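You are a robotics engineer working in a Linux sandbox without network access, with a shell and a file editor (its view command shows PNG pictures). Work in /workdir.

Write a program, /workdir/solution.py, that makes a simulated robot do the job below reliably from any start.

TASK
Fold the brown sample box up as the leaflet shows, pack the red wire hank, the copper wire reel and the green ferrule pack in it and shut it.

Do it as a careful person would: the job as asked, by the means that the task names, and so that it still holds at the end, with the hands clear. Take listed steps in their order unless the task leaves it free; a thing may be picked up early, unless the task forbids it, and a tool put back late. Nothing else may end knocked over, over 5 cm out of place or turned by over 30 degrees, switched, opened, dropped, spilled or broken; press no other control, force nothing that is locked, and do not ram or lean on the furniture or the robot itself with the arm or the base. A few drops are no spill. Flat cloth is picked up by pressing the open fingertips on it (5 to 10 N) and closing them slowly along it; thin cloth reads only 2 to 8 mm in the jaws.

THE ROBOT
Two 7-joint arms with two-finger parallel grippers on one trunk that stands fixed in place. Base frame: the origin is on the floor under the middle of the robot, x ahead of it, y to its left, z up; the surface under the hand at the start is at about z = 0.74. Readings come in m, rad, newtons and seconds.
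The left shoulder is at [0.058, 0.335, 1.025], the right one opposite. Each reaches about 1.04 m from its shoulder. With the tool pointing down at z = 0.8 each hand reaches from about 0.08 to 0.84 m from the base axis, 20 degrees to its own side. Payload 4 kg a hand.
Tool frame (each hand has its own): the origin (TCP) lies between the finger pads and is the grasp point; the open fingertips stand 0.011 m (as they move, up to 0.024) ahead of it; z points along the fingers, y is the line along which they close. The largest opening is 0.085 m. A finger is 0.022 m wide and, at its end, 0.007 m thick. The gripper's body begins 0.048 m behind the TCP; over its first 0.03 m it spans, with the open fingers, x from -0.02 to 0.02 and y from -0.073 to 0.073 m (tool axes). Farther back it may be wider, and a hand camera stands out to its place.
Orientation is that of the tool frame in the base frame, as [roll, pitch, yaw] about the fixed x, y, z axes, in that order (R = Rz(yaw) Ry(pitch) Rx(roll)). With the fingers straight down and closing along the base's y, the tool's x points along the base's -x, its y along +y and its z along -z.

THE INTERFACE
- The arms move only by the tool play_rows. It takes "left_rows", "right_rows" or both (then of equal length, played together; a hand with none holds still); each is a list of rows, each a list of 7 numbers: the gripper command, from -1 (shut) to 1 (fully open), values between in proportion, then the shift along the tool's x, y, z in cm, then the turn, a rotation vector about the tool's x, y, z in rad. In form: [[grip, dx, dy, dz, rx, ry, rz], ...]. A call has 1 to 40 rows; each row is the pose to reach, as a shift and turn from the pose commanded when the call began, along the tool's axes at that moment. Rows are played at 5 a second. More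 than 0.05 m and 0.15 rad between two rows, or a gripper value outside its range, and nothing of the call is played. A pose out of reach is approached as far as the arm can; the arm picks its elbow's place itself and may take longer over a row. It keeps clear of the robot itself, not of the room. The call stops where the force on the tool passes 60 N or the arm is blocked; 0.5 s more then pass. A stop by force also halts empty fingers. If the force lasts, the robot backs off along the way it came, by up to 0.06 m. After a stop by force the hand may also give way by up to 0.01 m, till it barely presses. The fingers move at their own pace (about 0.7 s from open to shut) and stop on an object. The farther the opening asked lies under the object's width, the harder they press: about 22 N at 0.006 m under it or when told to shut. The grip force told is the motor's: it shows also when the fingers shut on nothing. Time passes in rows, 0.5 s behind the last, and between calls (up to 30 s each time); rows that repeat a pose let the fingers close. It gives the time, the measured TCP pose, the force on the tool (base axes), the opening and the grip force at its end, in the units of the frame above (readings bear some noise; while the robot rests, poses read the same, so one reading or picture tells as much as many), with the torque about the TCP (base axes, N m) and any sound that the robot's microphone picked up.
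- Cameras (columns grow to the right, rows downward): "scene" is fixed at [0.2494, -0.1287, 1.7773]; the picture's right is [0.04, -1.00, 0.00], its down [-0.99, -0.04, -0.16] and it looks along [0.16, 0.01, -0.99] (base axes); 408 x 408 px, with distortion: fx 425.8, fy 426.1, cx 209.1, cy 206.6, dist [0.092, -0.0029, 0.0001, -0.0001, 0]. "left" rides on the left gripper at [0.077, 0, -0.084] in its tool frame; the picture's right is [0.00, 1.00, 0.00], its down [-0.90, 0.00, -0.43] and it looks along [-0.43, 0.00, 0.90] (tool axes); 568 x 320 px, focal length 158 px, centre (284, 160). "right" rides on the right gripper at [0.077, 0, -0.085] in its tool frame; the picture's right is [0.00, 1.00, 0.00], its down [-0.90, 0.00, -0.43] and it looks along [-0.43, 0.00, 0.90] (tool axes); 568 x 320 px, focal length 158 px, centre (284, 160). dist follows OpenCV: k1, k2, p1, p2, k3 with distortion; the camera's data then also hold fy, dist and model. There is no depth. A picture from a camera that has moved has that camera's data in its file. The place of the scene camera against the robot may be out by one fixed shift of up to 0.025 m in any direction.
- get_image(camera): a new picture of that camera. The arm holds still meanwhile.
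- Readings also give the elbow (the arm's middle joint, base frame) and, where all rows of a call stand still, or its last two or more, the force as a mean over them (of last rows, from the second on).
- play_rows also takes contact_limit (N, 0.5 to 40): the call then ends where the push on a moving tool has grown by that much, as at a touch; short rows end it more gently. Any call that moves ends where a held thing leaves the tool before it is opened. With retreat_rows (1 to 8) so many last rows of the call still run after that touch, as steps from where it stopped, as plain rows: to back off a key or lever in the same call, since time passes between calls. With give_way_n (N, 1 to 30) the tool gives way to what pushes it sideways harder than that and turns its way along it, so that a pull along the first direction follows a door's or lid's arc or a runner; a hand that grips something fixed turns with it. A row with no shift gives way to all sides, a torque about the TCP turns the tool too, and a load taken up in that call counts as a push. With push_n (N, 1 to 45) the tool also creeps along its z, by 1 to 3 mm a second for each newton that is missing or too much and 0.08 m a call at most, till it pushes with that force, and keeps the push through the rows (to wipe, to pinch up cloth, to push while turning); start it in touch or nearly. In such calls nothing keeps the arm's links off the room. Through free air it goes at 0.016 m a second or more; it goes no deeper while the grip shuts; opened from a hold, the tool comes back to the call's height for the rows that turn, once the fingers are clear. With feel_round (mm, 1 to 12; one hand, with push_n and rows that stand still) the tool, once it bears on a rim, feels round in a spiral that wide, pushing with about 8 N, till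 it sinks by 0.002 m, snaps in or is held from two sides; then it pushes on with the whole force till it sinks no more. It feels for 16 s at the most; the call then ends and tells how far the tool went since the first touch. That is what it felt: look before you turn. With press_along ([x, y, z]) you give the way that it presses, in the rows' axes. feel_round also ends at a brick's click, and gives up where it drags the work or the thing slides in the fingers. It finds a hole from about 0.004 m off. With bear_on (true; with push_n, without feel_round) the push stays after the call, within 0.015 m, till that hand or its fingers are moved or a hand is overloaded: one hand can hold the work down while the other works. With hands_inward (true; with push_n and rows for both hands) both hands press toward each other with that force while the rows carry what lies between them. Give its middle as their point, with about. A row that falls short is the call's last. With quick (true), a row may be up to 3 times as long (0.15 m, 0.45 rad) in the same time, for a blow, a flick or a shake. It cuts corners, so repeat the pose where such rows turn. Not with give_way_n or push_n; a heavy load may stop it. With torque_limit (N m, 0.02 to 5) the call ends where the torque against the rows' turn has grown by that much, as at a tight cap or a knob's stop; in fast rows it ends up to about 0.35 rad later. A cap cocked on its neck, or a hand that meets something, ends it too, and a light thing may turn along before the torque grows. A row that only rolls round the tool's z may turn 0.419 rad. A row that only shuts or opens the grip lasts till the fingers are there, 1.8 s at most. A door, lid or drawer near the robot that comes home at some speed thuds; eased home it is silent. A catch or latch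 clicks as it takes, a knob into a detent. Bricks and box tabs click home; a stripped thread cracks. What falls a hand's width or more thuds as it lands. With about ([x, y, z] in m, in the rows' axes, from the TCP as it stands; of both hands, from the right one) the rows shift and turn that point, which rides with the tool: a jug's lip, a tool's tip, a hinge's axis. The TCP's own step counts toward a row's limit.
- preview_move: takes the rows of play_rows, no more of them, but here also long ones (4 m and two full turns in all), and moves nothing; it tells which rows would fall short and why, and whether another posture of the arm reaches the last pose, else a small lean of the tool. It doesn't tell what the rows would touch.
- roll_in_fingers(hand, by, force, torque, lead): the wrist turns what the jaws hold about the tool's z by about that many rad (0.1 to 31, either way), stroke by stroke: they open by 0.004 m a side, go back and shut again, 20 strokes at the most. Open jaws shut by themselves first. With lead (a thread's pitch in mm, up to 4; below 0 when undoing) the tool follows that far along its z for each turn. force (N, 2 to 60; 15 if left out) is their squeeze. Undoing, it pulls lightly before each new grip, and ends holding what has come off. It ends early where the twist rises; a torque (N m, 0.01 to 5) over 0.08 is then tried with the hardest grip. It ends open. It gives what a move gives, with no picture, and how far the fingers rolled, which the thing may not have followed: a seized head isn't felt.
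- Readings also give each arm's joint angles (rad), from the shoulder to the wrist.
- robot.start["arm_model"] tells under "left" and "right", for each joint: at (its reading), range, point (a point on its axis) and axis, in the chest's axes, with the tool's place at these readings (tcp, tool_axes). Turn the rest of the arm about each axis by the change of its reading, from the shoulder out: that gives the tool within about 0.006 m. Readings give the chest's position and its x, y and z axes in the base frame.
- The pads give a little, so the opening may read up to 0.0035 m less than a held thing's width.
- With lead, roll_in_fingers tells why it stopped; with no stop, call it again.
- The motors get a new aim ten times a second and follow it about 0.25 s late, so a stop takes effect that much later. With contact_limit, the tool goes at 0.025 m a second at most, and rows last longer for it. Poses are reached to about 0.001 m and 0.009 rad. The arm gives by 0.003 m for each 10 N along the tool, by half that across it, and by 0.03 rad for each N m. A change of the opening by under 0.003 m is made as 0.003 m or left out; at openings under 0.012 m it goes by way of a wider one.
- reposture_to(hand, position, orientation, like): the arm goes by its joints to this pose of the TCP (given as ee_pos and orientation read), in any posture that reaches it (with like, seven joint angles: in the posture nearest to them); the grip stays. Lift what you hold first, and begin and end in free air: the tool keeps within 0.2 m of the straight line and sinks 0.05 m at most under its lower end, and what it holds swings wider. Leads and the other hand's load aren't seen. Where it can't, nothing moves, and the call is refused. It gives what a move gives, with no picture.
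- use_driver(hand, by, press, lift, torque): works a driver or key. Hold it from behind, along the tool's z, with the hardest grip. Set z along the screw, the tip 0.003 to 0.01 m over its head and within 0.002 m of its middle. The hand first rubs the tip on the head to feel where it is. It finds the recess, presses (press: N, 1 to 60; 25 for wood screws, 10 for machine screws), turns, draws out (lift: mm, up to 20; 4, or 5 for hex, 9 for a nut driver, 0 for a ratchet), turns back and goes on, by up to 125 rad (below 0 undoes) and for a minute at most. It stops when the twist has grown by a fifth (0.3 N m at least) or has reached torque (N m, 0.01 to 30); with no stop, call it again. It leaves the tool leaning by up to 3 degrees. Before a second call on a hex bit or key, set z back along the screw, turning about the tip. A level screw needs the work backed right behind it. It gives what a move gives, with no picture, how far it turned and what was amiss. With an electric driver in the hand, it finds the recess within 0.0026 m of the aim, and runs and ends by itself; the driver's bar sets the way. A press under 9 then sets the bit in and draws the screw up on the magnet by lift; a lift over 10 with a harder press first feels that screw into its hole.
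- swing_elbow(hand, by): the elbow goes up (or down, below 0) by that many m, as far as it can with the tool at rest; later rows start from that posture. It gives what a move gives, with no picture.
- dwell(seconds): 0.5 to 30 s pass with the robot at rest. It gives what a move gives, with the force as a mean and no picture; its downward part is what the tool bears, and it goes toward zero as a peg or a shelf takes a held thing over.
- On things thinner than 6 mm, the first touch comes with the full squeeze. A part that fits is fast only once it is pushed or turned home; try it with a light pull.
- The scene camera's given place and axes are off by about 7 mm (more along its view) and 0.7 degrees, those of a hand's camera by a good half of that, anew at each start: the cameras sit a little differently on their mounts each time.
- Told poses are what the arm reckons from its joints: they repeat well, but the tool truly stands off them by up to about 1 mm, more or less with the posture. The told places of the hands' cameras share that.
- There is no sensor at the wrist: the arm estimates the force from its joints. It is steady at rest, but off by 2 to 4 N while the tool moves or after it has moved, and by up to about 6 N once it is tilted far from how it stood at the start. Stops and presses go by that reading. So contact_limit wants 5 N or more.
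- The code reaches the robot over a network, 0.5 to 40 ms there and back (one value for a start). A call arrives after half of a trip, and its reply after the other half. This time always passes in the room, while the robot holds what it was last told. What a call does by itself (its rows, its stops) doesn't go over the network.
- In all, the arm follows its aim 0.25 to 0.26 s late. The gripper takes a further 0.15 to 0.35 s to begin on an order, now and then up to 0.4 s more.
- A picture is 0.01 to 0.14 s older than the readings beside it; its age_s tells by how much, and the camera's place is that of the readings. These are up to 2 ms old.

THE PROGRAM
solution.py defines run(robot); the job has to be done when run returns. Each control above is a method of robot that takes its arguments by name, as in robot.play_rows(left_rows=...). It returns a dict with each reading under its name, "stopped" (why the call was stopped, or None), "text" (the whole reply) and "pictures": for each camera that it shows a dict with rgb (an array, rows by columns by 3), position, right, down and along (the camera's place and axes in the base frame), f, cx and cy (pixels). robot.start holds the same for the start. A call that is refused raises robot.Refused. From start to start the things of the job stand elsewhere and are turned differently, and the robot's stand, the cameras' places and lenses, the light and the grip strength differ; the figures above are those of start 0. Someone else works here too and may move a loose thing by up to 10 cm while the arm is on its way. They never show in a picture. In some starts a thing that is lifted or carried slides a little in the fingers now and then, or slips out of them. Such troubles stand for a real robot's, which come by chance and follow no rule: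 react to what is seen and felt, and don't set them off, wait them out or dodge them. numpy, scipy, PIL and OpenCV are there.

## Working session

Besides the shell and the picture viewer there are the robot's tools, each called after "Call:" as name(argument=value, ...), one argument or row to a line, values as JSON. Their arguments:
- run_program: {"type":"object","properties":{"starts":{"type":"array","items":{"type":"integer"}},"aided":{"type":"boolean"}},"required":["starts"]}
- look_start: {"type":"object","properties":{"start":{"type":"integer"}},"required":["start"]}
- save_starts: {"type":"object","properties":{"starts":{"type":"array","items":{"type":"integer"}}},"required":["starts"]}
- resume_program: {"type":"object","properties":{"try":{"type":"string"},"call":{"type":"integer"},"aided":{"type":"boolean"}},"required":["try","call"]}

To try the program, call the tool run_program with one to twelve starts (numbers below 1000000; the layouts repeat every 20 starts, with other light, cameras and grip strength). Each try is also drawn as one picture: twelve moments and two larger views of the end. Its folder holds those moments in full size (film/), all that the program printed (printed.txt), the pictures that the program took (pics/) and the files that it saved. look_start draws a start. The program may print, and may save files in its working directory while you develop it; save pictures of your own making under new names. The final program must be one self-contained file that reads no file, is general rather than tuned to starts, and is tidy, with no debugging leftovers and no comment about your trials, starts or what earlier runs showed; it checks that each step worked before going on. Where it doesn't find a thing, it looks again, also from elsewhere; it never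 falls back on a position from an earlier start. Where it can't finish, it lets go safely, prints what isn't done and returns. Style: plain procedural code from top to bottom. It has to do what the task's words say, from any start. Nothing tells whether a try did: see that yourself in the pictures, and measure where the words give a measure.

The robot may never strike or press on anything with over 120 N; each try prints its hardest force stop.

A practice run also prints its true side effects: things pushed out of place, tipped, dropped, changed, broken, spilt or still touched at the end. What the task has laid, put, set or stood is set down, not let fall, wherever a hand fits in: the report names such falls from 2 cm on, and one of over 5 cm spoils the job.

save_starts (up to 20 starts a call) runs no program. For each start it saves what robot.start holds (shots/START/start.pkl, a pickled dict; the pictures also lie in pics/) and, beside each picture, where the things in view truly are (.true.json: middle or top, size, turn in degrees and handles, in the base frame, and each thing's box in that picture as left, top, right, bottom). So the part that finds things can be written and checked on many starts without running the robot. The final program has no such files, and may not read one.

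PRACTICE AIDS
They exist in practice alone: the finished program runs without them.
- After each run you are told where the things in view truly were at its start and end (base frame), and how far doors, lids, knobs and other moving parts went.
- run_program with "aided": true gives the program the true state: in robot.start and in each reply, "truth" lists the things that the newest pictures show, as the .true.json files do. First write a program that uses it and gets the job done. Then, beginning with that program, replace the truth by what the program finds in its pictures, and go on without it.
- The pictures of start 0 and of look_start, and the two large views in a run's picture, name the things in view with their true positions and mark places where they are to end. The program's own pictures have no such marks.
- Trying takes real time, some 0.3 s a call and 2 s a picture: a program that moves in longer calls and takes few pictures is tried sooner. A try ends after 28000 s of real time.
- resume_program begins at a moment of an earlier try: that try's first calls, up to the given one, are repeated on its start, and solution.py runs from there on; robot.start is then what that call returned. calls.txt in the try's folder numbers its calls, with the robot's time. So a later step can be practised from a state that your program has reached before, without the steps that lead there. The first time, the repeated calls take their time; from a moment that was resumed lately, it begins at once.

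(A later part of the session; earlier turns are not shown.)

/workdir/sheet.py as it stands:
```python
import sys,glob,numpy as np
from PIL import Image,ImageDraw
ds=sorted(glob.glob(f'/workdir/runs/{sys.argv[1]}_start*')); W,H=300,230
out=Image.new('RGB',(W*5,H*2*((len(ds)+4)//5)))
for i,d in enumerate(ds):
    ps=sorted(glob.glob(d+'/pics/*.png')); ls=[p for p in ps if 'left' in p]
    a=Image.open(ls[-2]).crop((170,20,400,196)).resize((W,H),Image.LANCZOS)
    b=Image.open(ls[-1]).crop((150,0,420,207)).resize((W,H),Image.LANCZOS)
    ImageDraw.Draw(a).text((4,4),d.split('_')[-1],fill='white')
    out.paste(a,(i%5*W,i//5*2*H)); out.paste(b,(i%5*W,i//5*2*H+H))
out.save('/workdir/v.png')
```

View /workdir/v.png

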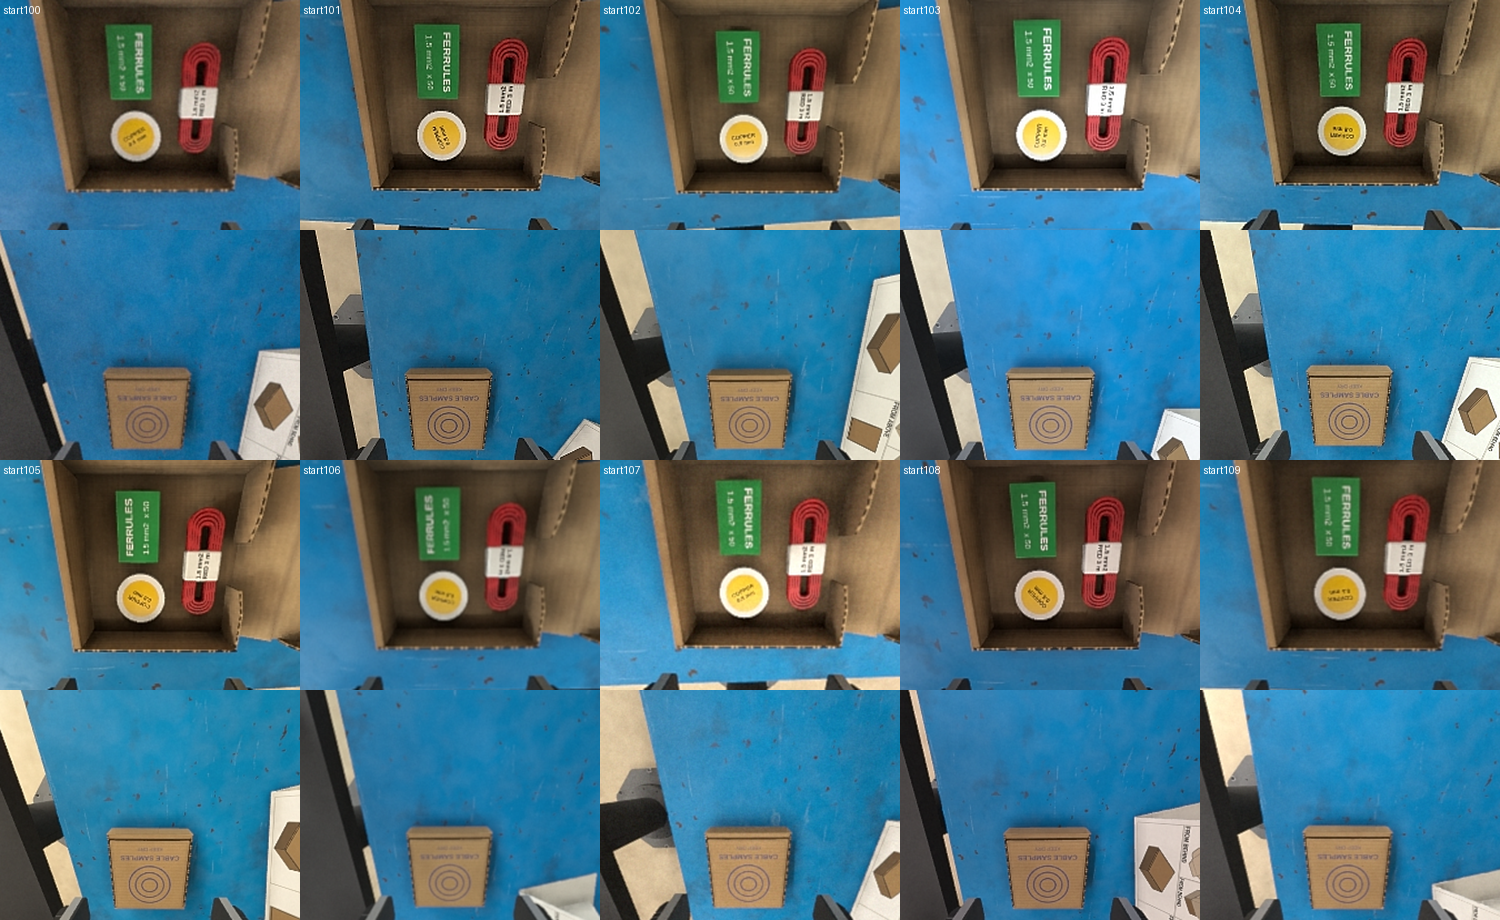

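View /workdir/runs/061_start105/film.png

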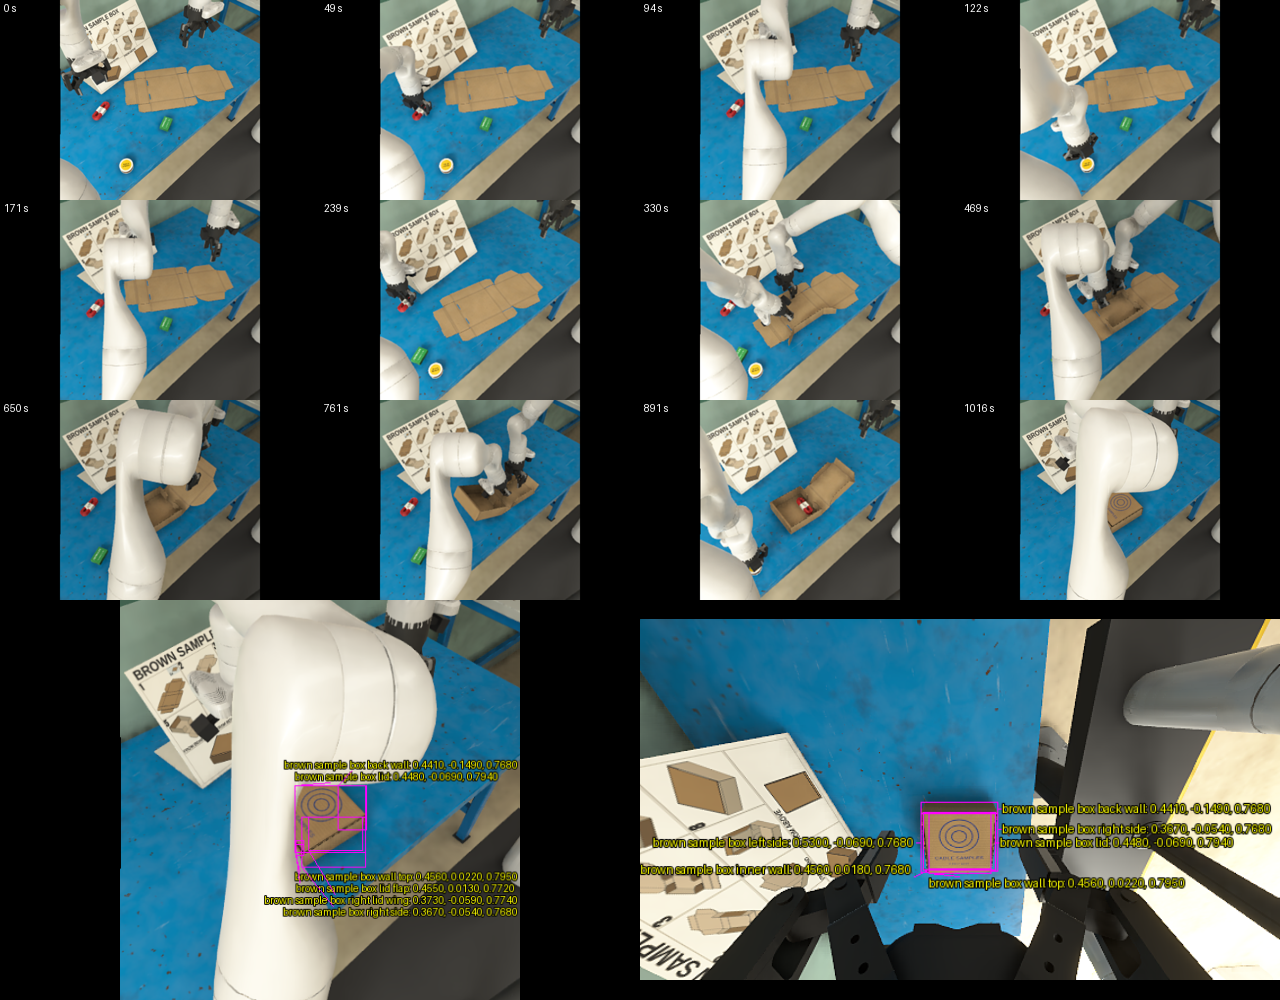

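Call:
run_program(
  starts=[110,111,112,113,114,115,116,117,118,119],
)

```text
start 110: the program ran to its end; ended at 907 s after 449 calls; force stops 0; side effects: none; picture: runs/062_start110/film.png
truly, at the start (base frame, m): brown sample box middle [0.491, -0.127, 0.741], turned 171.0 degrees; red wire hank middle [0.448, 0.239, 0.749], turned -142.0 degrees; brown sample box inside top [0.491, -0.129, 0.743], turned 171.0 degrees; copper wire reel middle [0.295, 0.158, 0.75], turned 99.0 degrees; green ferrule pack middle [0.304, 0.043, 0.75], turned -4.0 degrees; brown sample box inner wall middle [0.519, 0.043, 0.741], turned to -0.0 degrees (shut 90.0, open 0.0); brown sample box back wall middle [0.473, -0.239, 0.741], turned to -0.0 degrees (shut 90.0, open 0.0); brown sample box left back ear middle [0.58, -0.255, 0.741], turned to 0.0 degrees (shut 90.0, open 0.0); brown sample box wall top middle [0.514, 0.014, 0.741], turned to -0.0 degrees (shut 90.0, open 0.0); brown sample box left side middle [0.598, -0.144, 0.741], turned to -0.0 degrees (shut 90.0, open 0.0); brown sample box right back ear middle [0.367, -0.221, 0.741], turned to 0.0 degrees (shut 90.0, open 0.0); brown sample box lid middle [0.456, -0.346, 0.741], turned to 0.0 degrees (shut 90.0, open 0.0); brown sample box front wall middle [0.509, -0.015, 0.741], turned to -0.0 degrees (shut 90.0, open 0.0); brown sample box left lid wing middle [0.552, -0.365, 0.741], turned to 0.0 degrees (shut 90.0, open 0.0); brown sample box right front ear middle [0.402, 0.001, 0.741], turned to -0.0 degrees (shut 90.0, open 0.0); brown sample box right side middle [0.384, -0.11, 0.741], turned to -0.0 degrees (shut 90.0, open 0.0)
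truly, at the end (base frame, m): brown sample box wall top middle [0.446, 0.014, 0.795], turned to 88.9 degrees (shut 90.0, open 0.0); brown sample box lid middle [0.444, -0.076, 0.794], turned to 92.4 degrees (shut 90.0, open 0.0); brown sample box lid flap middle [0.446, 0.006, 0.772], turned to 87.3 degrees (shut 90.0, open 0.0); brown sample box front wall middle [0.446, 0.018, 0.768], turned to 89.5 degrees (shut 90.0, open 0.0); brown sample box inner wall middle [0.446, 0.01, 0.768], turned to 90.3 degrees (shut 90.0, open 0.0); brown sample box right lid wing middle [0.369, -0.071, 0.774], turned to 94.6 degrees (shut 90.0, open 0.0); brown sample box back wall middle [0.443, -0.157, 0.768], turned to 87.6 degrees (shut 90.0, open 0.0); brown sample box right side middle [0.363, -0.067, 0.768], turned to 90.1 degrees (shut 90.0, open 0.0); brown sample box left side middle [0.526, -0.071, 0.768], turned to 89.8 degrees (shut 90.0, open 0.0); leaflet middle [0.759, -0.175, 0.873], turned -89.0 degrees
truly, parts that move: brown sample box inner wall turns from 90 (shut) to 0 (open) degrees: -0 at the start, -0 to 108.8 on the way, 90.3 at the end; brown sample box back wall turns from 90 (shut) to 0 (open) degrees: -0 at the start, -0.1 to 90.5 on the way, 87.6 at the end; brown sample box left back ear turns from 90 (shut) to 0 (open) degrees: 0 at the start, -68.1 to 154.6 on the way, 89.5 at the end; brown sample box wall top turns from 90 (shut) to 0 (open) degrees: -0 at the start, -0 to 96.9 on the way, 88.9 at the end; brown sample box left side turns from 90 (shut) to 0 (open) degrees: -0 at the start, -0 to 157.8 on the way, 89.8 at the end; brown sample box right back ear turns from 90 (shut) to 0 (open) degrees: 0 at the start, -61 to 156.4 on the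 way, 89.6 at the end; brown sample box lid turns from 90 (shut) to 0 (open) degrees: 0 at the start, -1.3 to 92.4 on the way, 92.4 at the end; brown sample box front wall turns from 90 (shut) to 0 (open) degrees: -0 at the start, -0.1 to 91.1 on the way, 89.5 at the end
Trying again: the red wire hank is not in the fingers
The box is folded, packed and shut.

start 111: the program ran to its end; ended at 956 s after 466 calls; force stops 0; side effects: none; picture: runs/062_start111/film.png
truly, at the start (base frame, m): brown sample box middle [0.389, -0.127, 0.741], turned -178.0 degrees; red wire hank middle [0.449, 0.201, 0.749], turned -89.0 degrees; brown sample box inside top [0.39, -0.128, 0.743], turned -178.0 degrees; copper wire reel middle [0.38, 0.17, 0.75], turned -171.0 degrees; green ferrule pack middle [0.297, 0.209, 0.75], turned -152.0 degrees; brown sample box left side middle [0.498, -0.123, 0.741], turned to -0.0 degrees (shut 90.0, open 0.0); brown sample box left back ear middle [0.501, -0.236, 0.741], turned to 0.0 degrees (shut 90.0, open 0.0); leaflet middle [0.734, -0.162, 0.873], turned -101.0 degrees; brown sample box back wall middle [0.393, -0.24, 0.741], turned to -0.0 degrees (shut 90.0, open 0.0); brown sample box left front ear middle [0.494, -0.011, 0.741], turned to -0.0 degrees (shut 90.0, open 0.0); brown sample box left lid wing middle [0.494, -0.348, 0.741], turned to 0.0 degrees (shut 90.0, open 0.0); brown sample box front wall middle [0.386, -0.013, 0.741], turned to -0.0 degrees (shut 90.0, open 0.0); brown sample box lid middle [0.396, -0.348, 0.741], turned to 0.0 degrees (shut 90.0, open 0.0); brown sample box wall top middle [0.385, 0.016, 0.741], turned to -0.0 degrees (shut 90.0, open 0.0); brown sample box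 right side middle [0.281, -0.13, 0.741], turned to -0.0 degrees (shut 90.0, open 0.0); brown sample box right back ear middle [0.285, -0.243, 0.741], turned to 0.0 degrees (shut 90.0, open 0.0)
truly, at the end (base frame, m): brown sample box wall top middle [0.425, 0.027, 0.795], turned to 88.1 degrees (shut 90.0, open 0.0); brown sample box lid middle [0.423, -0.064, 0.794], turned to 92.4 degrees (shut 90.0, open 0.0); brown sample box lid flap middle [0.425, 0.019, 0.772], turned to 87.3 degrees (shut 90.0, open 0.0); brown sample box front wall middle [0.425, 0.03, 0.768], turned to 89.5 degrees (shut 90.0, open 0.0); brown sample box inner wall middle [0.425, 0.023, 0.769], turned to 91.1 degrees (shut 90.0, open 0.0); brown sample box back wall middle [0.422, -0.144, 0.768], turned to 87.6 degrees (shut 90.0, open 0.0); brown sample box right lid wing middle [0.348, -0.059, 0.774], turned to 93.7 degrees (shut 90.0, open 0.0); brown sample box left side middle [0.505, -0.058, 0.768], turned to 89.6 degrees (shut 90.0, open 0.0); brown sample box right side middle [0.342, -0.056, 0.768], turned to 89.8 degrees (shut 90.0, open 0.0); leaflet middle [0.734, -0.162, 0.873], turned -101.0 degrees
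truly, parts that move: brown sample box left side turns from 90 (shut) to 0 (open) degrees: -0 at the start, -0 to 153 on the way, 89.6 at the end; brown sample box left back ear turns from 90 (shut) to 0 (open) degrees: 0 at the start, -51.6 to 157.4 on the way, 89.5 at the end; brown sample box back wall turns from 90 (shut) to 0 (open) degrees: -0 at the start, -0.1 to 90.5 on the way, 87.6 at the end; brown sample box left front ear turns from 90 (shut) to 0 (open) degrees: -0 at the start, -51.7 to 158.8 on the way, 89.6 at the end; brown sample box left lid wing turns from 90 (shut) to 0 (open) degrees: 0 at the start, 0 to 160.2 on the way, 94.9 at the end; brown sample box front wall turns from 90 (shut) to 0 (open) degrees: -0 at the start, -0.1 to 91 on the way, 89.5 at the end; brown sample box lid turns from 90 (shut) to 0 (open) degrees: 0 at the start, -1.3 to 92.4 on the way, 92.4 at the end; brown sample box wall top turns from 90 (shut) to 0 (open) degrees: -0 at the start, -0 to 97 on the way, 88.1 at the end
The box is folded, packed and shut.

start 112: the program ran to its end; ended at 865 s after 425 calls; force stops 0; side effects: none; picture: runs/062_start112/film.png
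truly, at the start (base frame, m): brown sample box middle [0.476, -0.235, 0.741], turned -157.0 degrees; red wire hank middle [0.7, 0.108, 0.749], turned 35.0 degrees; brown sample box inside top [0.477, -0.236, 0.743], turned -157.0 degrees; copper wire reel middle [0.603, -0.029, 0.75], turned -113.0 degrees; green ferrule pack middle [0.488, 0.129, 0.75], turned 180.0 degrees; brown sample box left side middle [0.576, -0.192, 0.741], turned to -0.0 degrees (shut 90.0, open 0.0); brown sample box back wall middle [0.521, -0.339, 0.741], turned to -0.0 degrees (shut 90.0, open 0.0); brown sample box right side middle [0.377, -0.277, 0.741], turned to -0.0 degrees (shut 90.0, open 0.0); brown sample box front wall middle [0.432, -0.13, 0.741], turned to -0.0 degrees (shut 90.0, open 0.0); brown sample box left back ear middle [0.62, -0.296, 0.741], turned to 0.0 degrees (shut 90.0, open 0.0); brown sample box right back ear middle [0.421, -0.38, 0.741], turned to 0.0 degrees (shut 90.0, open 0.0); brown sample box wall top middle [0.42, -0.103, 0.741], turned to -0.0 degrees (shut 90.0, open 0.0); brown sample box left front ear middle [0.532, -0.089, 0.741], turned to -0.0 degrees (shut 90.0, open 0.0); brown sample box right front ear middle [0.333, -0.173, 0.741], turned to -0.0 degrees (shut 90.0, open 0.0); brown sample box inner wall middle [0.409, -0.076, 0.741], turned to -0.0 degrees (shut 90.0, open 0.0); brown sample box lid middle [0.563, -0.438, 0.741], turned to 0.0 degrees (shut 90.0, open 0.0)
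truly, at the end (base frame, m): brown sample box wall top middle [0.485, 0.018, 0.795], turned to 89.1 degrees (shut 90.0, open 0.0); brown sample box lid middle [0.487, -0.072, 0.794], turned to 92.4 degrees (shut 90.0, open 0.0); brown sample box lid flap middle [0.485, 0.01, 0.772], turned to 87.3 degrees (shut 90.0, open 0.0); brown sample box front wall middle [0.485, 0.022, 0.768], turned to 89.5 degrees (shut 90.0, open 0.0); brown sample box inner wall middle [0.485, 0.014, 0.768], turned to 90.1 degrees (shut 90.0, open 0.0); brown sample box back wall middle [0.488, -0.153, 0.768], turned to 87.6 degrees (shut 90.0, open 0.0); brown sample box right lid wing middle [0.411, -0.07, 0.774], turned to 94.6 degrees (shut 90.0, open 0.0); brown sample box left side middle [0.568, -0.064, 0.768], turned to 89.5 degrees (shut 90.0, open 0.0); brown sample box right side middle [0.405, -0.067, 0.768], turned to 89.8 degrees (shut 90.0, open 0.0); leaflet middle [0.795, -0.22, 0.873], turned -87.0 degrees
truly, parts that move: brown sample box left side turns from 90 (shut) to 0 (open) degrees: -0 at the start, -0 to 147 on the way, 89.5 at the end; brown sample box back wall turns from 90 (shut) to 0 (open) degrees: -0 at the start, -0.2 to 90.5 on the way, 87.6 at the end; brown sample box right side turns from 90 (shut) to 0 (open) degrees: -0 at the start, -0 to 156.2 on the way, 89.8 at the end; brown sample box front wall turns from 90 (shut) to 0 (open) degrees: -0 at the start, -0.1 to 91 on the way, 89.5 at the end; brown sample box left back ear turns from 90 (shut) to 0 (open) degrees: 0 at the start, -28.2 to 155.7 on the way, 89.5 at the end; brown sample box right back ear turns from 90 (shut) to 0 (open) degrees: 0 at the start, -62.9 to 155.8 on the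 way, 89.5 at the end; brown sample box wall top turns from 90 (shut) to 0 (open) degrees: -0 at the start, -0.7 to 96.8 on the way, 89.1 at the end; brown sample box left front ear turns from 90 (shut) to 0 (open) degrees: -0 at the start, -28.3 to 158.2 on the way, 89.6 at the end
The box is folded, packed and shut.

start 113: the program ran to its end; ended at 895 s after 443 calls; force stops 0; side effects: none; picture: runs/062_start113/film.png
truly, at the start (base frame, m): brown sample box middle [0.379, -0.164, 0.741], turned 175.0 degrees; red wire hank middle [0.638, 0.117, 0.749], turned 32.0 degrees; brown sample box inside top [0.379, -0.166, 0.743], turned 175.0 degrees; copper wire reel middle [0.512, 0.056, 0.75], turned 87.0 degrees; green ferrule pack middle [0.472, 0.15, 0.75], turned 172.0 degrees; brown sample box left side middle [0.487, -0.174, 0.741], turned to -0.0 degrees (shut 90.0, open 0.0); brown sample box left back ear middle [0.477, -0.286, 0.741], turned to 0.0 degrees (shut 90.0, open 0.0); brown sample box back wall middle [0.37, -0.277, 0.741], turned to -0.0 degrees (shut 90.0, open 0.0); brown sample box left front ear middle [0.497, -0.062, 0.741], turned to -0.0 degrees (shut 90.0, open 0.0); leaflet middle [0.767, -0.302, 0.873], turned -78.0 degrees; brown sample box left lid wing middle [0.457, -0.397, 0.741], turned to 0.0 degrees (shut 90.0, open 0.0); brown sample box front wall middle [0.389, -0.051, 0.741], turned to -0.0 degrees (shut 90.0, open 0.0); brown sample box inner wall middle [0.395, 0.008, 0.741], turned to -0.0 degrees (shut 90.0, open 0.0); brown sample box wall top middle [0.392, -0.022, 0.741], turned to -0.0 degrees (shut 90.0, open 0.0); brown sample box lid middle [0.36, -0.385, 0.741], turned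 to 0.0 degrees (shut 90.0, open 0.0); brown sample box right side middle [0.272, -0.155, 0.741], turned to -0.0 degrees (shut 90.0, open 0.0)
truly, at the end (base frame, m): brown sample box wall top middle [0.433, 0.022, 0.795], turned to 89.4 degrees (shut 90.0, open 0.0); brown sample box lid middle [0.434, -0.068, 0.794], turned to 92.4 degrees (shut 90.0, open 0.0); brown sample box lid flap middle [0.433, 0.014, 0.772], turned to 87.3 degrees (shut 90.0, open 0.0); brown sample box front wall middle [0.433, 0.026, 0.768], turned to 89.5 degrees (shut 90.0, open 0.0); brown sample box inner wall middle [0.433, 0.019, 0.768], turned to 89.8 degrees (shut 90.0, open 0.0); brown sample box back wall middle [0.436, -0.149, 0.768], turned to 87.6 degrees (shut 90.0, open 0.0); brown sample box right lid wing middle [0.359, -0.066, 0.774], turned to 95.0 degrees (shut 90.0, open 0.0); brown sample box left side middle [0.516, -0.06, 0.768], turned to 89.8 degrees (shut 90.0, open 0.0); brown sample box right side middle [0.353, -0.062, 0.768], turned to 90.0 degrees (shut 90.0, open 0.0); leaflet middle [0.767, -0.302, 0.873], turned -78.0 degrees
truly, parts that move: brown sample box left side turns from 90 (shut) to 0 (open) degrees: -0 at the start, -0 to 157.9 on the way, 89.8 at the end; brown sample box left back ear turns from 90 (shut) to 0 (open) degrees: 0 at the start, -68.5 to 156.3 on the way, 89.6 at the end; brown sample box back wall turns from 90 (shut) to 0 (open) degrees: -0 at the start, -0.1 to 90.5 on the way, 87.6 at the end; brown sample box left front ear turns from 90 (shut) to 0 (open) degrees: -0 at the start, -68.5 to 157.7 on the way, 89.6 at the end; brown sample box left lid wing turns from 90 (shut) to 0 (open) degrees: 0 at the start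, 0 to 160.1 on the way, 94.9 at the end; brown sample box front wall turns from 90 (shut) to 0 (open) degrees: -0 at the start, -0.2 to 91 on the way, 89.5 at the end; brown sample box inner wall turns from 90 (shut) to 0 (open) degrees: -0 at the start, -0 to 108.8 on the way, 89.8 at the end; brown sample box wall top turns from 90 (shut) to 0 (open) degrees: -0 at the start, -0 to 96.8 on the way, 89.4 at the end
Trying again: stopped in row 1 (left hand): the held thing left the tool; the commanded pose is now the measured one
The box is folded, packed and shut.

start 114: the program ran to its end; ended at 954 s after 472 calls; force stops 0; side effects: none; picture: runs/062_start114/film.png
truly, at the start (base frame, m): brown sample box middle [0.335, -0.176, 0.741], turned -167.0 degrees; red wire hank middle [0.447, 0.138, 0.749], turned -151.0 degrees; brown sample box inside top [0.335, -0.178, 0.743], turned -167.0 degrees; copper wire reel middle [0.295, 0.14, 0.75], turned -45.0 degrees; green ferrule pack middle [0.566, 0.162, 0.75], turned -160.0 degrees; brown sample box left back ear middle [0.466, -0.261, 0.741], turned to 0.0 degrees (shut 90.0, open 0.0); brown sample box left side middle [0.44, -0.151, 0.741], turned to -0.0 degrees (shut 90.0, open 0.0); leaflet middle [0.71, -0.23, 0.873], turned -88.0 degrees; brown sample box back wall middle [0.361, -0.286, 0.741], turned to -0.0 degrees (shut 90.0, open 0.0); brown sample box left lid wing middle [0.482, -0.372, 0.741], turned to 0.0 degrees (shut 90.0, open 0.0); brown sample box left front ear middle [0.414, -0.042, 0.741], turned to -0.0 degrees (shut 90.0, open 0.0); brown sample box lid middle [0.386, -0.391, 0.741], turned to 0.0 degrees (shut 90.0, open 0.0); brown sample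 box front wall middle [0.309, -0.066, 0.741], turned to -0.0 degrees (shut 90.0, open 0.0); brown sample box wall top middle [0.302, -0.037, 0.741], turned to -0.0 degrees (shut 90.0, open 0.0); brown sample box right back ear middle [0.256, -0.31, 0.741], turned to 0.0 degrees (shut 90.0, open 0.0); brown sample box right side middle [0.23, -0.201, 0.741], turned to -0.0 degrees (shut 90.0, open 0.0)
truly, at the end (base frame, m): brown sample box wall top middle [0.414, 0.036, 0.795], turned to 89.4 degrees (shut 90.0, open 0.0); brown sample box lid middle [0.415, -0.055, 0.794], turned to 92.4 degrees (shut 90.0, open 0.0); brown sample box lid flap middle [0.414, 0.027, 0.772], turned to 87.3 degrees (shut 90.0, open 0.0); brown sample box front wall middle [0.414, 0.039, 0.768], turned to 89.5 degrees (shut 90.0, open 0.0); brown sample box inner wall middle [0.414, 0.032, 0.768], turned to 89.8 degrees (shut 90.0, open 0.0); brown sample box back wall middle [0.417, -0.136, 0.768], turned to 87.6 degrees (shut 90.0, open 0.0); brown sample box right lid wing middle [0.34, -0.053, 0.774], turned to 93.1 degrees (shut 90.0, open 0.0); brown sample box left side middle [0.497, -0.047, 0.768], turned to 89.9 degrees (shut 90.0, open 0.0); brown sample box right side middle [0.334, -0.049, 0.768], turned to 89.9 degrees (shut 90.0, open 0.0); leaflet middle [0.71, -0.23, 0.873], turned -88.0 degrees
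truly, parts that move: brown sample box left back ear turns from 90 (shut) to 0 (open) degrees: 0 at the start, -62.8 to 157.2 on the way, 89.5 at the end; brown sample box left side turns from 90 (shut) to 0 (open) degrees: -0 at the start, -0 to 156.3 on the way, 89.9 at the end; brown sample box back wall turns from 90 (shut) to 0 (open) degrees: -0 at the start, -0.1 to 90.5 on the way, 87.6 at the end; brown sample box left lid wing turns from 90 (shut) to 0 (open) degrees: 0 at the start, 0 to 158.7 on the way, 94 at the end; brown sample box left front ear turns from 90 (shut) to 0 (open) degrees: -0 at the start, -62.8 to 157.4 on the way, 89.6 at the end; brown sample box lid turns from 90 (shut) to 0 (open) degrees: 0 at the start, -1.4 to 92.4 on the way, 92.4 at the end; brown sample box front wall turns from 90 (shut) to 0 (open) degrees: -0 at the start, -0.1 to 91 on the way, 89.5 at the end; brown sample box wall top turns from 90 (shut) to 0 (open) degrees: -0 at the start, -0 to 97.1 on the way, 89.4 at the end
Trying again: a finger came down on something beside the red wire hank
Trying again: stopped in row 4 (left hand): the held thing left the tool; the commanded pose is now the measured one
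The box is folded, packed and shut.

start 115: the program ran to its end; ended at 943 s after 461 calls; force stops 0; side effects: none; picture: runs/062_start115/film.png
truly, at the start (base frame, m): brown sample box middle [0.534, -0.135, 0.741], turned -176.0 degrees; red wire hank middle [0.573, 0.141, 0.749], turned 60.0 degrees; brown sample box inside top [0.534, -0.137, 0.743], turned -176.0 degrees; copper wire reel middle [0.464, 0.143, 0.75], turned -70.0 degrees; green ferrule pack middle [0.355, 0.048, 0.75], turned -111.0 degrees; brown sample box back wall middle [0.542, -0.248, 0.741], turned to -0.0 degrees (shut 90.0, open 0.0); brown sample box right side middle [0.426, -0.142, 0.741], turned to -0.0 degrees (shut 90.0, open 0.0); brown sample box right back ear middle [0.434, -0.255, 0.741], turned to 0.0 degrees (shut 90.0, open 0.0); brown sample box left side middle [0.642, -0.128, 0.741], turned to -0.0 degrees (shut 90.0, open 0.0); brown sample box left back ear middle [0.649, -0.241, 0.741], turned to 0.0 degrees (shut 90.0, open 0.0); brown sample box front wall middle [0.527, -0.022, 0.741], turned to -0.0 degrees (shut 90.0, open 0.0); brown sample box right front ear middle [0.419, -0.03, 0.741], turned to -0.0 degrees (shut 90.0, open 0.0); brown sample box wall top middle [0.525, 0.008, 0.741], turned to -0.0 degrees (shut 90.0, open 0.0); brown sample box lid middle [0.549, -0.356, 0.741], turned to 0.0 degrees (shut 90.0, open 0.0); brown sample box left front ear middle [0.635, -0.016, 0.741], turned to -0.0 degrees (shut 90.0, open 0.0); brown sample box right lid wing middle [0.451, -0.366, 0.741], turned to 0.0 degrees (shut 90.0, open 0.0)
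truly, at the end (base frame, m): brown sample box wall top middle [0.437, 0.022, 0.795], turned to 89.0 degrees (shut 90.0, open 0.0); brown sample box lid middle [0.439, -0.069, 0.794], turned to 92.4 degrees (shut 90.0, open 0.0); brown sample box lid flap middle [0.437, 0.014, 0.772], turned to 87.3 degrees (shut 90.0, open 0.0); brown sample box front wall middle [0.437, 0.025, 0.768], turned to 89.5 degrees (shut 90.0, open 0.0); brown sample box inner wall middle [0.437, 0.018, 0.768], turned to 90.2 degrees (shut 90.0, open 0.0); brown sample box back wall middle [0.441, -0.149, 0.768], turned to 87.6 degrees (shut 90.0, open 0.0); brown sample box right lid wing middle [0.364, -0.067, 0.774], turned to 93.8 degrees (shut 90.0, open 0.0); brown sample box left side middle [0.521, -0.06, 0.768], turned to 90.0 degrees (shut 90.0, open 0.0); brown sample box right side middle [0.358, -0.063, 0.768], turned to 90.0 degrees (shut 90.0, open 0.0)
truly, parts that move: brown sample box back wall turns from 90 (shut) to 0 (open) degrees: -0 at the start, -0.1 to 90.5 on the way, 87.6 at the end; brown sample box right side turns from 90 (shut) to 0 (open) degrees: -0 at the start, -0 to 156.9 on the way, 90 at the end; brown sample box right back ear turns from 90 (shut) to 0 (open) degrees: 0 at the start, -65.1 to 156.2 on the way, 89.5 at the end; brown sample box left side turns from 90 (shut) to 0 (open) degrees: -0 at the start, -0 to 157.8 on the way, 90 at the end; brown sample box left back ear turns from 90 (shut) to 0 (open) degrees: 0 at the start, -68 to 156.2 on the way, 89.5 at the end; brown sample box front wall turns from 90 (shut) to 0 (open) degrees: -0 at the start, -0.1 to 90.9 on the way, 89.5 at the end; brown sample box right front ear turns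 from 90 (shut) to 0 (open) degrees: -0 at the start, -65.2 to 156.2 on the way, 89.6 at the end; brown sample box wall top turns from 90 (shut) to 0 (open) degrees: -0 at the start, -0 to 97.2 on the way, 89 at the end
Trying again: the copper wire reel is not in the fingers
The box is folded, packed and shut.

start 116: the program ran to its end; ended at 879 s after 424 calls; force stops 0; side effects: none; picture: runs/062_start116/film.png
truly, at the start (base frame, m): brown sample box middle [0.52, -0.211, 0.741], turned 146.0 degrees; red wire hank middle [0.605, 0.284, 0.749], turned -169.0 degrees; brown sample box inside top [0.519, -0.212, 0.743], turned 146.0 degrees; copper wire reel middle [0.476, 0.005, 0.75], turned -67.0 degrees; green ferrule pack middle [0.675, 0.029, 0.75], turned 133.0 degrees; brown sample box left back ear middle [0.546, -0.365, 0.741], turned to 0.0 degrees (shut 90.0, open 0.0); brown sample box back wall middle [0.456, -0.305, 0.741], turned to -0.0 degrees (shut 90.0, open 0.0); brown sample box left lid wing middle [0.475, -0.452, 0.741], turned to 0.0 degrees (shut 90.0, open 0.0); brown sample box left side middle [0.61, -0.272, 0.741], turned to -0.0 degrees (shut 90.0, open 0.0); brown sample box lid middle [0.396, -0.394, 0.741], turned to -0.0 degrees (shut 90.0, open 0.0); brown sample box right back ear middle [0.368, -0.243, 0.741], turned to 0.0 degrees (shut 90.0, open 0.0); brown sample box right lid wing middle [0.313, -0.342, 0.741], turned to 0.0 degrees (shut 90.0, open 0.0); brown sample box right side middle [0.431, -0.15, 0.741], turned to -0.0 degrees (shut 90.0, open 0.0); brown sample box lid flap middle [0.338, -0.479, 0.741], turned to 0.0 degrees (shut 90.0, open 0.0); brown sample box left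 front ear middle [0.673, -0.179, 0.741], turned to -0.0 degrees (shut 90.0, open 0.0); brown sample box front wall middle [0.584, -0.117, 0.741], turned to -0.0 degrees (shut 90.0, open 0.0)
truly, at the end (base frame, m): brown sample box middle [0.531, -0.061, 0.741], turned -180.0 degrees; brown sample box wall top middle [0.53, 0.023, 0.795], turned to 89.3 degrees (shut 90.0, open 0.0); brown sample box lid middle [0.531, -0.068, 0.794], turned to 92.4 degrees (shut 90.0, open 0.0); brown sample box lid flap middle [0.53, 0.015, 0.772], turned to 87.2 degrees (shut 90.0, open 0.0); brown sample box front wall middle [0.53, 0.026, 0.768], turned to 89.5 degrees (shut 90.0, open 0.0); brown sample box inner wall middle [0.53, 0.019, 0.768], turned to 90.0 degrees (shut 90.0, open 0.0); brown sample box right lid wing middle [0.455, -0.065, 0.774], turned to 93.1 degrees (shut 90.0, open 0.0); brown sample box back wall middle [0.532, -0.148, 0.768], turned to 87.6 degrees (shut 90.0, open 0.0); brown sample box left side middle [0.613, -0.06, 0.768], turned to 89.7 degrees (shut 90.0, open 0.0); brown sample box right side middle [0.449, -0.061, 0.768], turned to 89.7 degrees (shut 90.0, open 0.0)
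truly, parts that move: brown sample box left back ear turns from 90 (shut) to 0 (open) degrees: 0 at the start, -46 to 155.2 on the way, 89.5 at the end; brown sample box back wall turns from 90 (shut) to 0 (open) degrees: -0 at the start, -0.1 to 90.5 on the way, 87.6 at the end; brown sample box left lid wing turns from 90 (shut) to 0 (open) degrees: 0 at the start, 0 to 159.1 on the way, 94.2 at the end; brown sample box left side turns from 90 (shut) to 0 (open) degrees: -0 at the start, -0 to 151.5 on the way, 89.7 at the end; brown sample box lid turns from 90 (shut) to 0 (open) degrees: -0 at the start, -1 to 92.5 on the way, 92.4 at the end; brown sample box right back ear turns from 90 (shut) to 0 (open) degrees: 0 at the start, -45.7 to 158.6 on the way, 89.5 at the end; brown sample box right lid wing turns from 90 (shut) to 0 (open) degrees: 0 at the start, 0 to 157.1 on the way, 93.1 at the end; brown sample box right side turns from 90 (shut) to 0 (open) degrees: -0 at the start, -0 to 151.2 on the way, 89.7 at the end
The box is folded, packed and shut.

start 117: the program ran to its end; ended at 897 s after 435 calls; force stops 0; side effects: none; picture: runs/062_start117/film.png
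truly, at the start (base frame, m): brown sample box middle [0.463, -0.113, 0.741], turned -165.0 degrees; red wire hank middle [0.452, 0.247, 0.749], turned 119.0 degrees; brown sample box inside top [0.464, -0.115, 0.743], turned -165.0 degrees; copper wire reel middle [0.623, 0.251, 0.75], turned 8.0 degrees; green ferrule pack middle [0.53, 0.116, 0.75], turned 109.0 degrees; brown sample box left side middle [0.568, -0.085, 0.741], turned to -0.0 degrees (shut 90.0, open 0.0); brown sample box back wall middle [0.493, -0.222, 0.741], turned to -0.0 degrees (shut 90.0, open 0.0); brown sample box left back ear middle [0.597, -0.193, 0.741], turned to 0.0 degrees (shut 90.0, open 0.0); brown sample box right side middle [0.359, -0.142, 0.741], turned to -0.0 degrees (shut 90.0, open 0.0); brown sample box front wall middle [0.434, -0.004, 0.741], turned to -0.0 degrees (shut 90.0, open 0.0); brown sample box left front ear middle [0.538, 0.024, 0.741], turned to -0.0 degrees (shut 90.0, open 0.0); brown sample box right back ear middle [0.389, -0.25, 0.741], turned to 0.0 degrees (shut 90.0, open 0.0); brown sample box lid middle [0.522, -0.327, 0.741], turned to 0.0 degrees (shut 90.0, open 0.0); brown sample box left lid wing middle [0.617, -0.304, 0.741], turned to 0.0 degrees (shut 90.0, open 0.0); brown sample box wall top middle [0.426, 0.025, 0.741], turned to -0.0 degrees (shut 90.0, open 0.0); leaflet middle [0.795, -0.251, 0.873], turned -108.0 degrees
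truly, at the end (base frame, m): brown sample box wall top middle [0.466, 0.022, 0.795], turned to 88.6 degrees (shut 90.0, open 0.0); brown sample box lid middle [0.471, -0.069, 0.794], turned to 92.3 degrees (shut 90.0, open 0.0); brown sample box lid flap middle [0.467, 0.014, 0.772], turned to 87.4 degrees (shut 90.0, open 0.0); brown sample box front wall middle [0.466, 0.025, 0.768], turned to 89.5 degrees (shut 90.0, open 0.0); brown sample box inner wall middle [0.467, 0.018, 0.769], turned to 90.7 degrees (shut 90.0, open 0.0); brown sample box back wall middle [0.476, -0.149, 0.768], turned to 87.7 degrees (shut 90.0, open 0.0); brown sample box right side middle [0.39, -0.066, 0.768], turned to 89.8 degrees (shut 90.0, open 0.0); brown sample box left side middle [0.552, -0.057, 0.768], turned to 89.7 degrees (shut 90.0, open 0.0); leaflet middle [0.795, -0.251, 0.873], turned -108.0 degrees
truly, parts that move: brown sample box left side turns from 90 (shut) to 0 (open) degrees: -0 at the start, -0 to 152.8 on the way, 89.7 at the end; brown sample box back wall turns from 90 (shut) to 0 (open) degrees: -0 at the start, -0.1 to 90.5 on the way, 87.7 at the end; brown sample box left back ear turns from 90 (shut) to 0 (open) degrees: 0 at the start, -50.9 to 159.1 on the way, 90.1 at the end; brown sample box right side turns from 90 (shut) to 0 (open) degrees: -0 at the start, -0 to 154.9 on the way, 89.8 at the end; brown sample box front wall turns from 90 (shut) to 0 (open) degrees: -0 at the start, -0.1 to 91 on the way, 89.5 at the end; brown sample box left front ear turns from 90 (shut) to 0 (open) degrees: -0 at the start, -51 to 157.7 on the way, 89.6 at the end; brown sample box right back ear turns from 90 (shut) to 0 (open) degrees: 0 at the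 start, -58.8 to 156 on the way, 90.2 at the end; brown sample box lid turns from 90 (shut) to 0 (open) degrees: 0 at the start, -1.3 to 92.3 on the way, 92.3 at the end
Trying again: the green ferrule pack is not in the fingers
The box is folded, packed and shut.

start 118: the program ran to its end; ended at 909 s after 438 calls; force stops 0; side effects: none; picture: runs/062_start118/film.png
truly, at the start (base frame, m): brown sample box middle [0.48, -0.25, 0.741], turned -155.0 degrees; red wire hank middle [0.476, 0.14, 0.749], turned 152.0 degrees; brown sample box inside top [0.48, -0.252, 0.743], turned -155.0 degrees; copper wire reel middle [0.639, 0.137, 0.75], turned -161.0 degrees; green ferrule pack middle [0.403, 0.019, 0.75], turned 44.0 degrees; brown sample box back wall middle [0.527, -0.353, 0.741], turned to -0.0 degrees (shut 90.0, open 0.0); brown sample box left back ear middle [0.625, -0.307, 0.741], turned to 0.0 degrees (shut 90.0, open 0.0); brown sample box right back ear middle [0.429, -0.398, 0.741], turned to 0.0 degrees (shut 90.0, open 0.0); brown sample box lid middle [0.573, -0.451, 0.741], turned to 0.0 degrees (shut 90.0, open 0.0); brown sample box left side middle [0.578, -0.205, 0.741], turned to -0.0 degrees (shut 90.0, open 0.0); brown sample box right side middle [0.382, -0.296, 0.741], turned to -0.0 degrees (shut 90.0, open 0.0); brown sample box left lid wing middle [0.663, -0.413, 0.741], turned to 0.0 degrees (shut 90.0, open 0.0); brown sample box right lid wing middle [0.485, -0.495, 0.741], turned to 0.0 degrees (shut 90.0, open 0.0); brown sample box left front ear middle [0.531, -0.103, 0.741], turned to -0.0 degrees (shut 90.0, open 0.0); brown sample box inner wall middle [0.407, -0.093, 0.741], turned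 to -0.0 degrees (shut 90.0, open 0.0); brown sample box front wall middle [0.432, -0.147, 0.741], turned to -0.0 degrees (shut 90.0, open 0.0)
truly, at the end (base frame, m): brown sample box wall top middle [0.477, 0.021, 0.795], turned to 89.3 degrees (shut 90.0, open 0.0); brown sample box lid middle [0.482, -0.069, 0.794], turned to 92.4 degrees (shut 90.0, open 0.0); brown sample box lid flap middle [0.477, 0.013, 0.772], turned to 87.2 degrees (shut 90.0, open 0.0); brown sample box front wall middle [0.477, 0.024, 0.768], turned to 89.5 degrees (shut 90.0, open 0.0); brown sample box inner wall middle [0.477, 0.017, 0.768], turned to 90.1 degrees (shut 90.0, open 0.0); brown sample box right lid wing middle [0.406, -0.07, 0.774], turned to 94.0 degrees (shut 90.0, open 0.0); brown sample box back wall middle [0.486, -0.15, 0.768], turned to 87.6 degrees (shut 90.0, open 0.0); brown sample box left side middle [0.563, -0.058, 0.768], turned to 90.1 degrees (shut 90.0, open 0.0); brown sample box right side middle [0.4, -0.067, 0.768], turned to 89.9 degrees (shut 90.0, open 0.0); leaflet middle [0.853, -0.333, 0.873], turned -88.0 degrees
truly, parts that move: brown sample box back wall turns from 90 (shut) to 0 (open) degrees: -0 at the start, -0.1 to 90.5 on the way, 87.6 at the end; brown sample box left back ear turns from 90 (shut) to 0 (open) degrees: 0 at the start, -68 to 156.5 on the way, 89.6 at the end; brown sample box right back ear turns from 90 (shut) to 0 (open) degrees: 0 at the start, -62.5 to 155.9 on the way, 89.7 at the end; brown sample box lid turns from 90 (shut) to 0 (open) degrees: 0 at the start, -1.3 to 92.4 on the way, 92.4 at the end; brown sample box left side turns from 90 (shut) to 0 (open) degrees: -0 at the start, -0 to 157.8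 on the way, 90.1 at the end; brown sample box right side turns from 90 (shut) to 0 (open) degrees: -0 at the start, -0 to 156 on the way, 89.9 at the end; brown sample box left lid wing turns from 90 (shut) to 0 (open) degrees: 0 at the start, 0 to 160.6 on the way, 95.2 at the end; brown sample box right lid wing turns from 90 (shut) to 0 (open) degrees: 0 at the start, 0 to 158.6 on the way, 94 at the end
The box is folded, packed and shut.

start 119: the program ran to its end; ended at 913 s after 434 calls; force stops 0; side effects: none; picture: runs/062_start119/film.png
truly, at the start (base frame, m): brown sample box middle [0.445, -0.031, 0.741], turned -171.0 degrees; red wire hank middle [0.537, 0.301, 0.749], turned 172.0 degrees; brown sample box inside top [0.445, -0.032, 0.743], turned -171.0 degrees; copper wire reel middle [0.572, 0.396, 0.75], turned 82.0 degrees; green ferrule pack middle [0.39, 0.302, 0.75], turned -33.0 degrees; brown sample box right side middle [0.338, -0.047, 0.741], turned to -0.0 degrees (shut 90.0, open 0.0); brown sample box right front ear middle [0.321, 0.064, 0.741], turned to -0.0 degrees (shut 90.0, open 0.0); brown sample box front wall middle [0.428, 0.081, 0.741], turned to -0.0 degrees (shut 90.0, open 0.0); brown sample box right back ear middle [0.355, -0.158, 0.741], turned to 0.0 degrees (shut 90.0, open 0.0); brown sample box wall top middle [0.423, 0.111, 0.741], turned to -0.0 degrees (shut 90.0, open 0.0); brown sample box back wall middle [0.461, -0.143, 0.741], turned to -0.0 degrees (shut 90.0, open 0.0); brown sample box inner wall middle [0.419, 0.14, 0.741], turned to -0.0 degrees (shut 90.0, open 0.0); brown sample box left side middle [0.552, -0.015, 0.741], turned to -0.0 degrees (shut 90.0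, open 0.0); brown sample box left front ear middle [0.535, 0.097, 0.741], turned to -0.0 degrees (shut 90.0, open 0.0); brown sample box left back ear middle [0.568, -0.126, 0.741], turned to 0.0 degrees (shut 90.0, open 0.0); brown sample box right lid wing middle [0.382, -0.268, 0.741], turned to 0.0 degrees (shut 90.0, open 0.0)
truly, at the end (base frame, m): brown sample box middle [0.44, -0.048, 0.741], turned -177.0 degrees; brown sample box wall top middle [0.436, 0.036, 0.795], turned to 89.2 degrees (shut 90.0, open 0.0); brown sample box lid middle [0.44, -0.055, 0.794], turned to 92.4 degrees (shut 90.0, open 0.0); brown sample box lid flap middle [0.436, 0.028, 0.772], turned to 87.4 degrees (shut 90.0, open 0.0); brown sample box front wall middle [0.436, 0.039, 0.768], turned to 89.5 degrees (shut 90.0, open 0.0); brown sample box inner wall middle [0.436, 0.032, 0.768], turned to 90.0 degrees (shut 90.0, open 0.0); brown sample box back wall middle [0.444, -0.135, 0.768], turned to 87.7 degrees (shut 90.0, open 0.0); brown sample box right side middle [0.359, -0.052, 0.768], turned to 89.8 degrees (shut 90.0, open 0.0); brown sample box left side middle [0.522, -0.044, 0.768], turned to 89.8 degrees (shut 90.0, open 0.0); leaflet middle [0.765, -0.147, 0.873], turned -102.0 degrees
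truly, parts that move: brown sample box right side turns from 90 (shut) to 0 (open) degrees: -0 at the start, -0 to 155.2 on the way, 89.8 at the end; brown sample box right front ear turns from 90 (shut) to 0 (open) degrees: -0 at the start, -59.7 to 157.4 on the way, 89.6 at the end; brown sample box front wall turns from 90 (shut) to 0 (open) degrees: -0 at the start, -0.1 to 91 on the way, 89.5 at the end; brown sample box right back ear turns from 90 (shut) to 0 (open) degrees: 0 at the start, -59.7 to 155.9 on the way, 90.1 at the end; brown sample box wall top turns from 90 (shut) to 0 (open) degrees: -0 at the start, -0 to 97.1 on the way, 89.2 at the end; brown sample box back wall turns from 90 (shut) to 0 (open) degrees: -0 at the start, -0.1 to 90.5 on the way, 87.7 at the end; brown sample box inner wall turns from 90 (shut) to 0 (open) degrees: -0 at the start, -0 to 108.9 on the way, 90 at the end; brown sample box left side turns from 90 (shut) to 0 (open) degrees: -0 at the start, -0 to 155 on the way, 89.8 at the end
The box is folded, packed and shut.
```

```bash
cd /workdir && python3 sheet.py 062; cmp solution.py runs/062_start110/solution.py && cmp solution.py runs/061_start100/solution.py && echo same; grep -c . runs/06[12]_*/printed.txt | tr '\n' ' '; cat runs/06[12]_*/printed.txt | cut -c1-90 | sort | uniq -c
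```

```text
same
runs/061_start100/printed.txt:2 runs/061_start101/printed.txt:3 runs/061_start102/printed.txt:1 runs/061_start103/printed.txt:1 runs/061_start104/printed.txt:1 runs/061_start105/printed.txt:3 runs/061_start106/printed.txt:2 runs/061_start107/printed.txt:1 runs/061_start108/printed.txt:1 runs/061_start109/printed.txt:2 runs/062_start110/printed.txt:2 runs/062_start111/printed.txt:1 runs/062_start112/printed.txt:1 runs/062_start113/printed.txt:2 runs/062_start114/printed.txt:3 runs/062_start115/printed.txt:2 runs/062_start116/printed.txt:1 runs/062_start117/printed.txt:2 runs/062_start118/printed.txt:1 runs/062_start119/printed.txt:1      20 The box is folded, packed and shut.
      1 Trying again: a finger came down on something beside the red wire hank
      2 Trying again: stopped in row 1 (left hand): the held thing left the tool; the commanded po
      3 Trying again: stopped in row 4 (left hand): the held thing left the tool; the commanded po
      2 Trying again: the copper wire reel is not in the fingers
      3 Trying again: the green ferrule pack is not in the fingers
      2 Trying again: the red wire hank is not in the fingers
```

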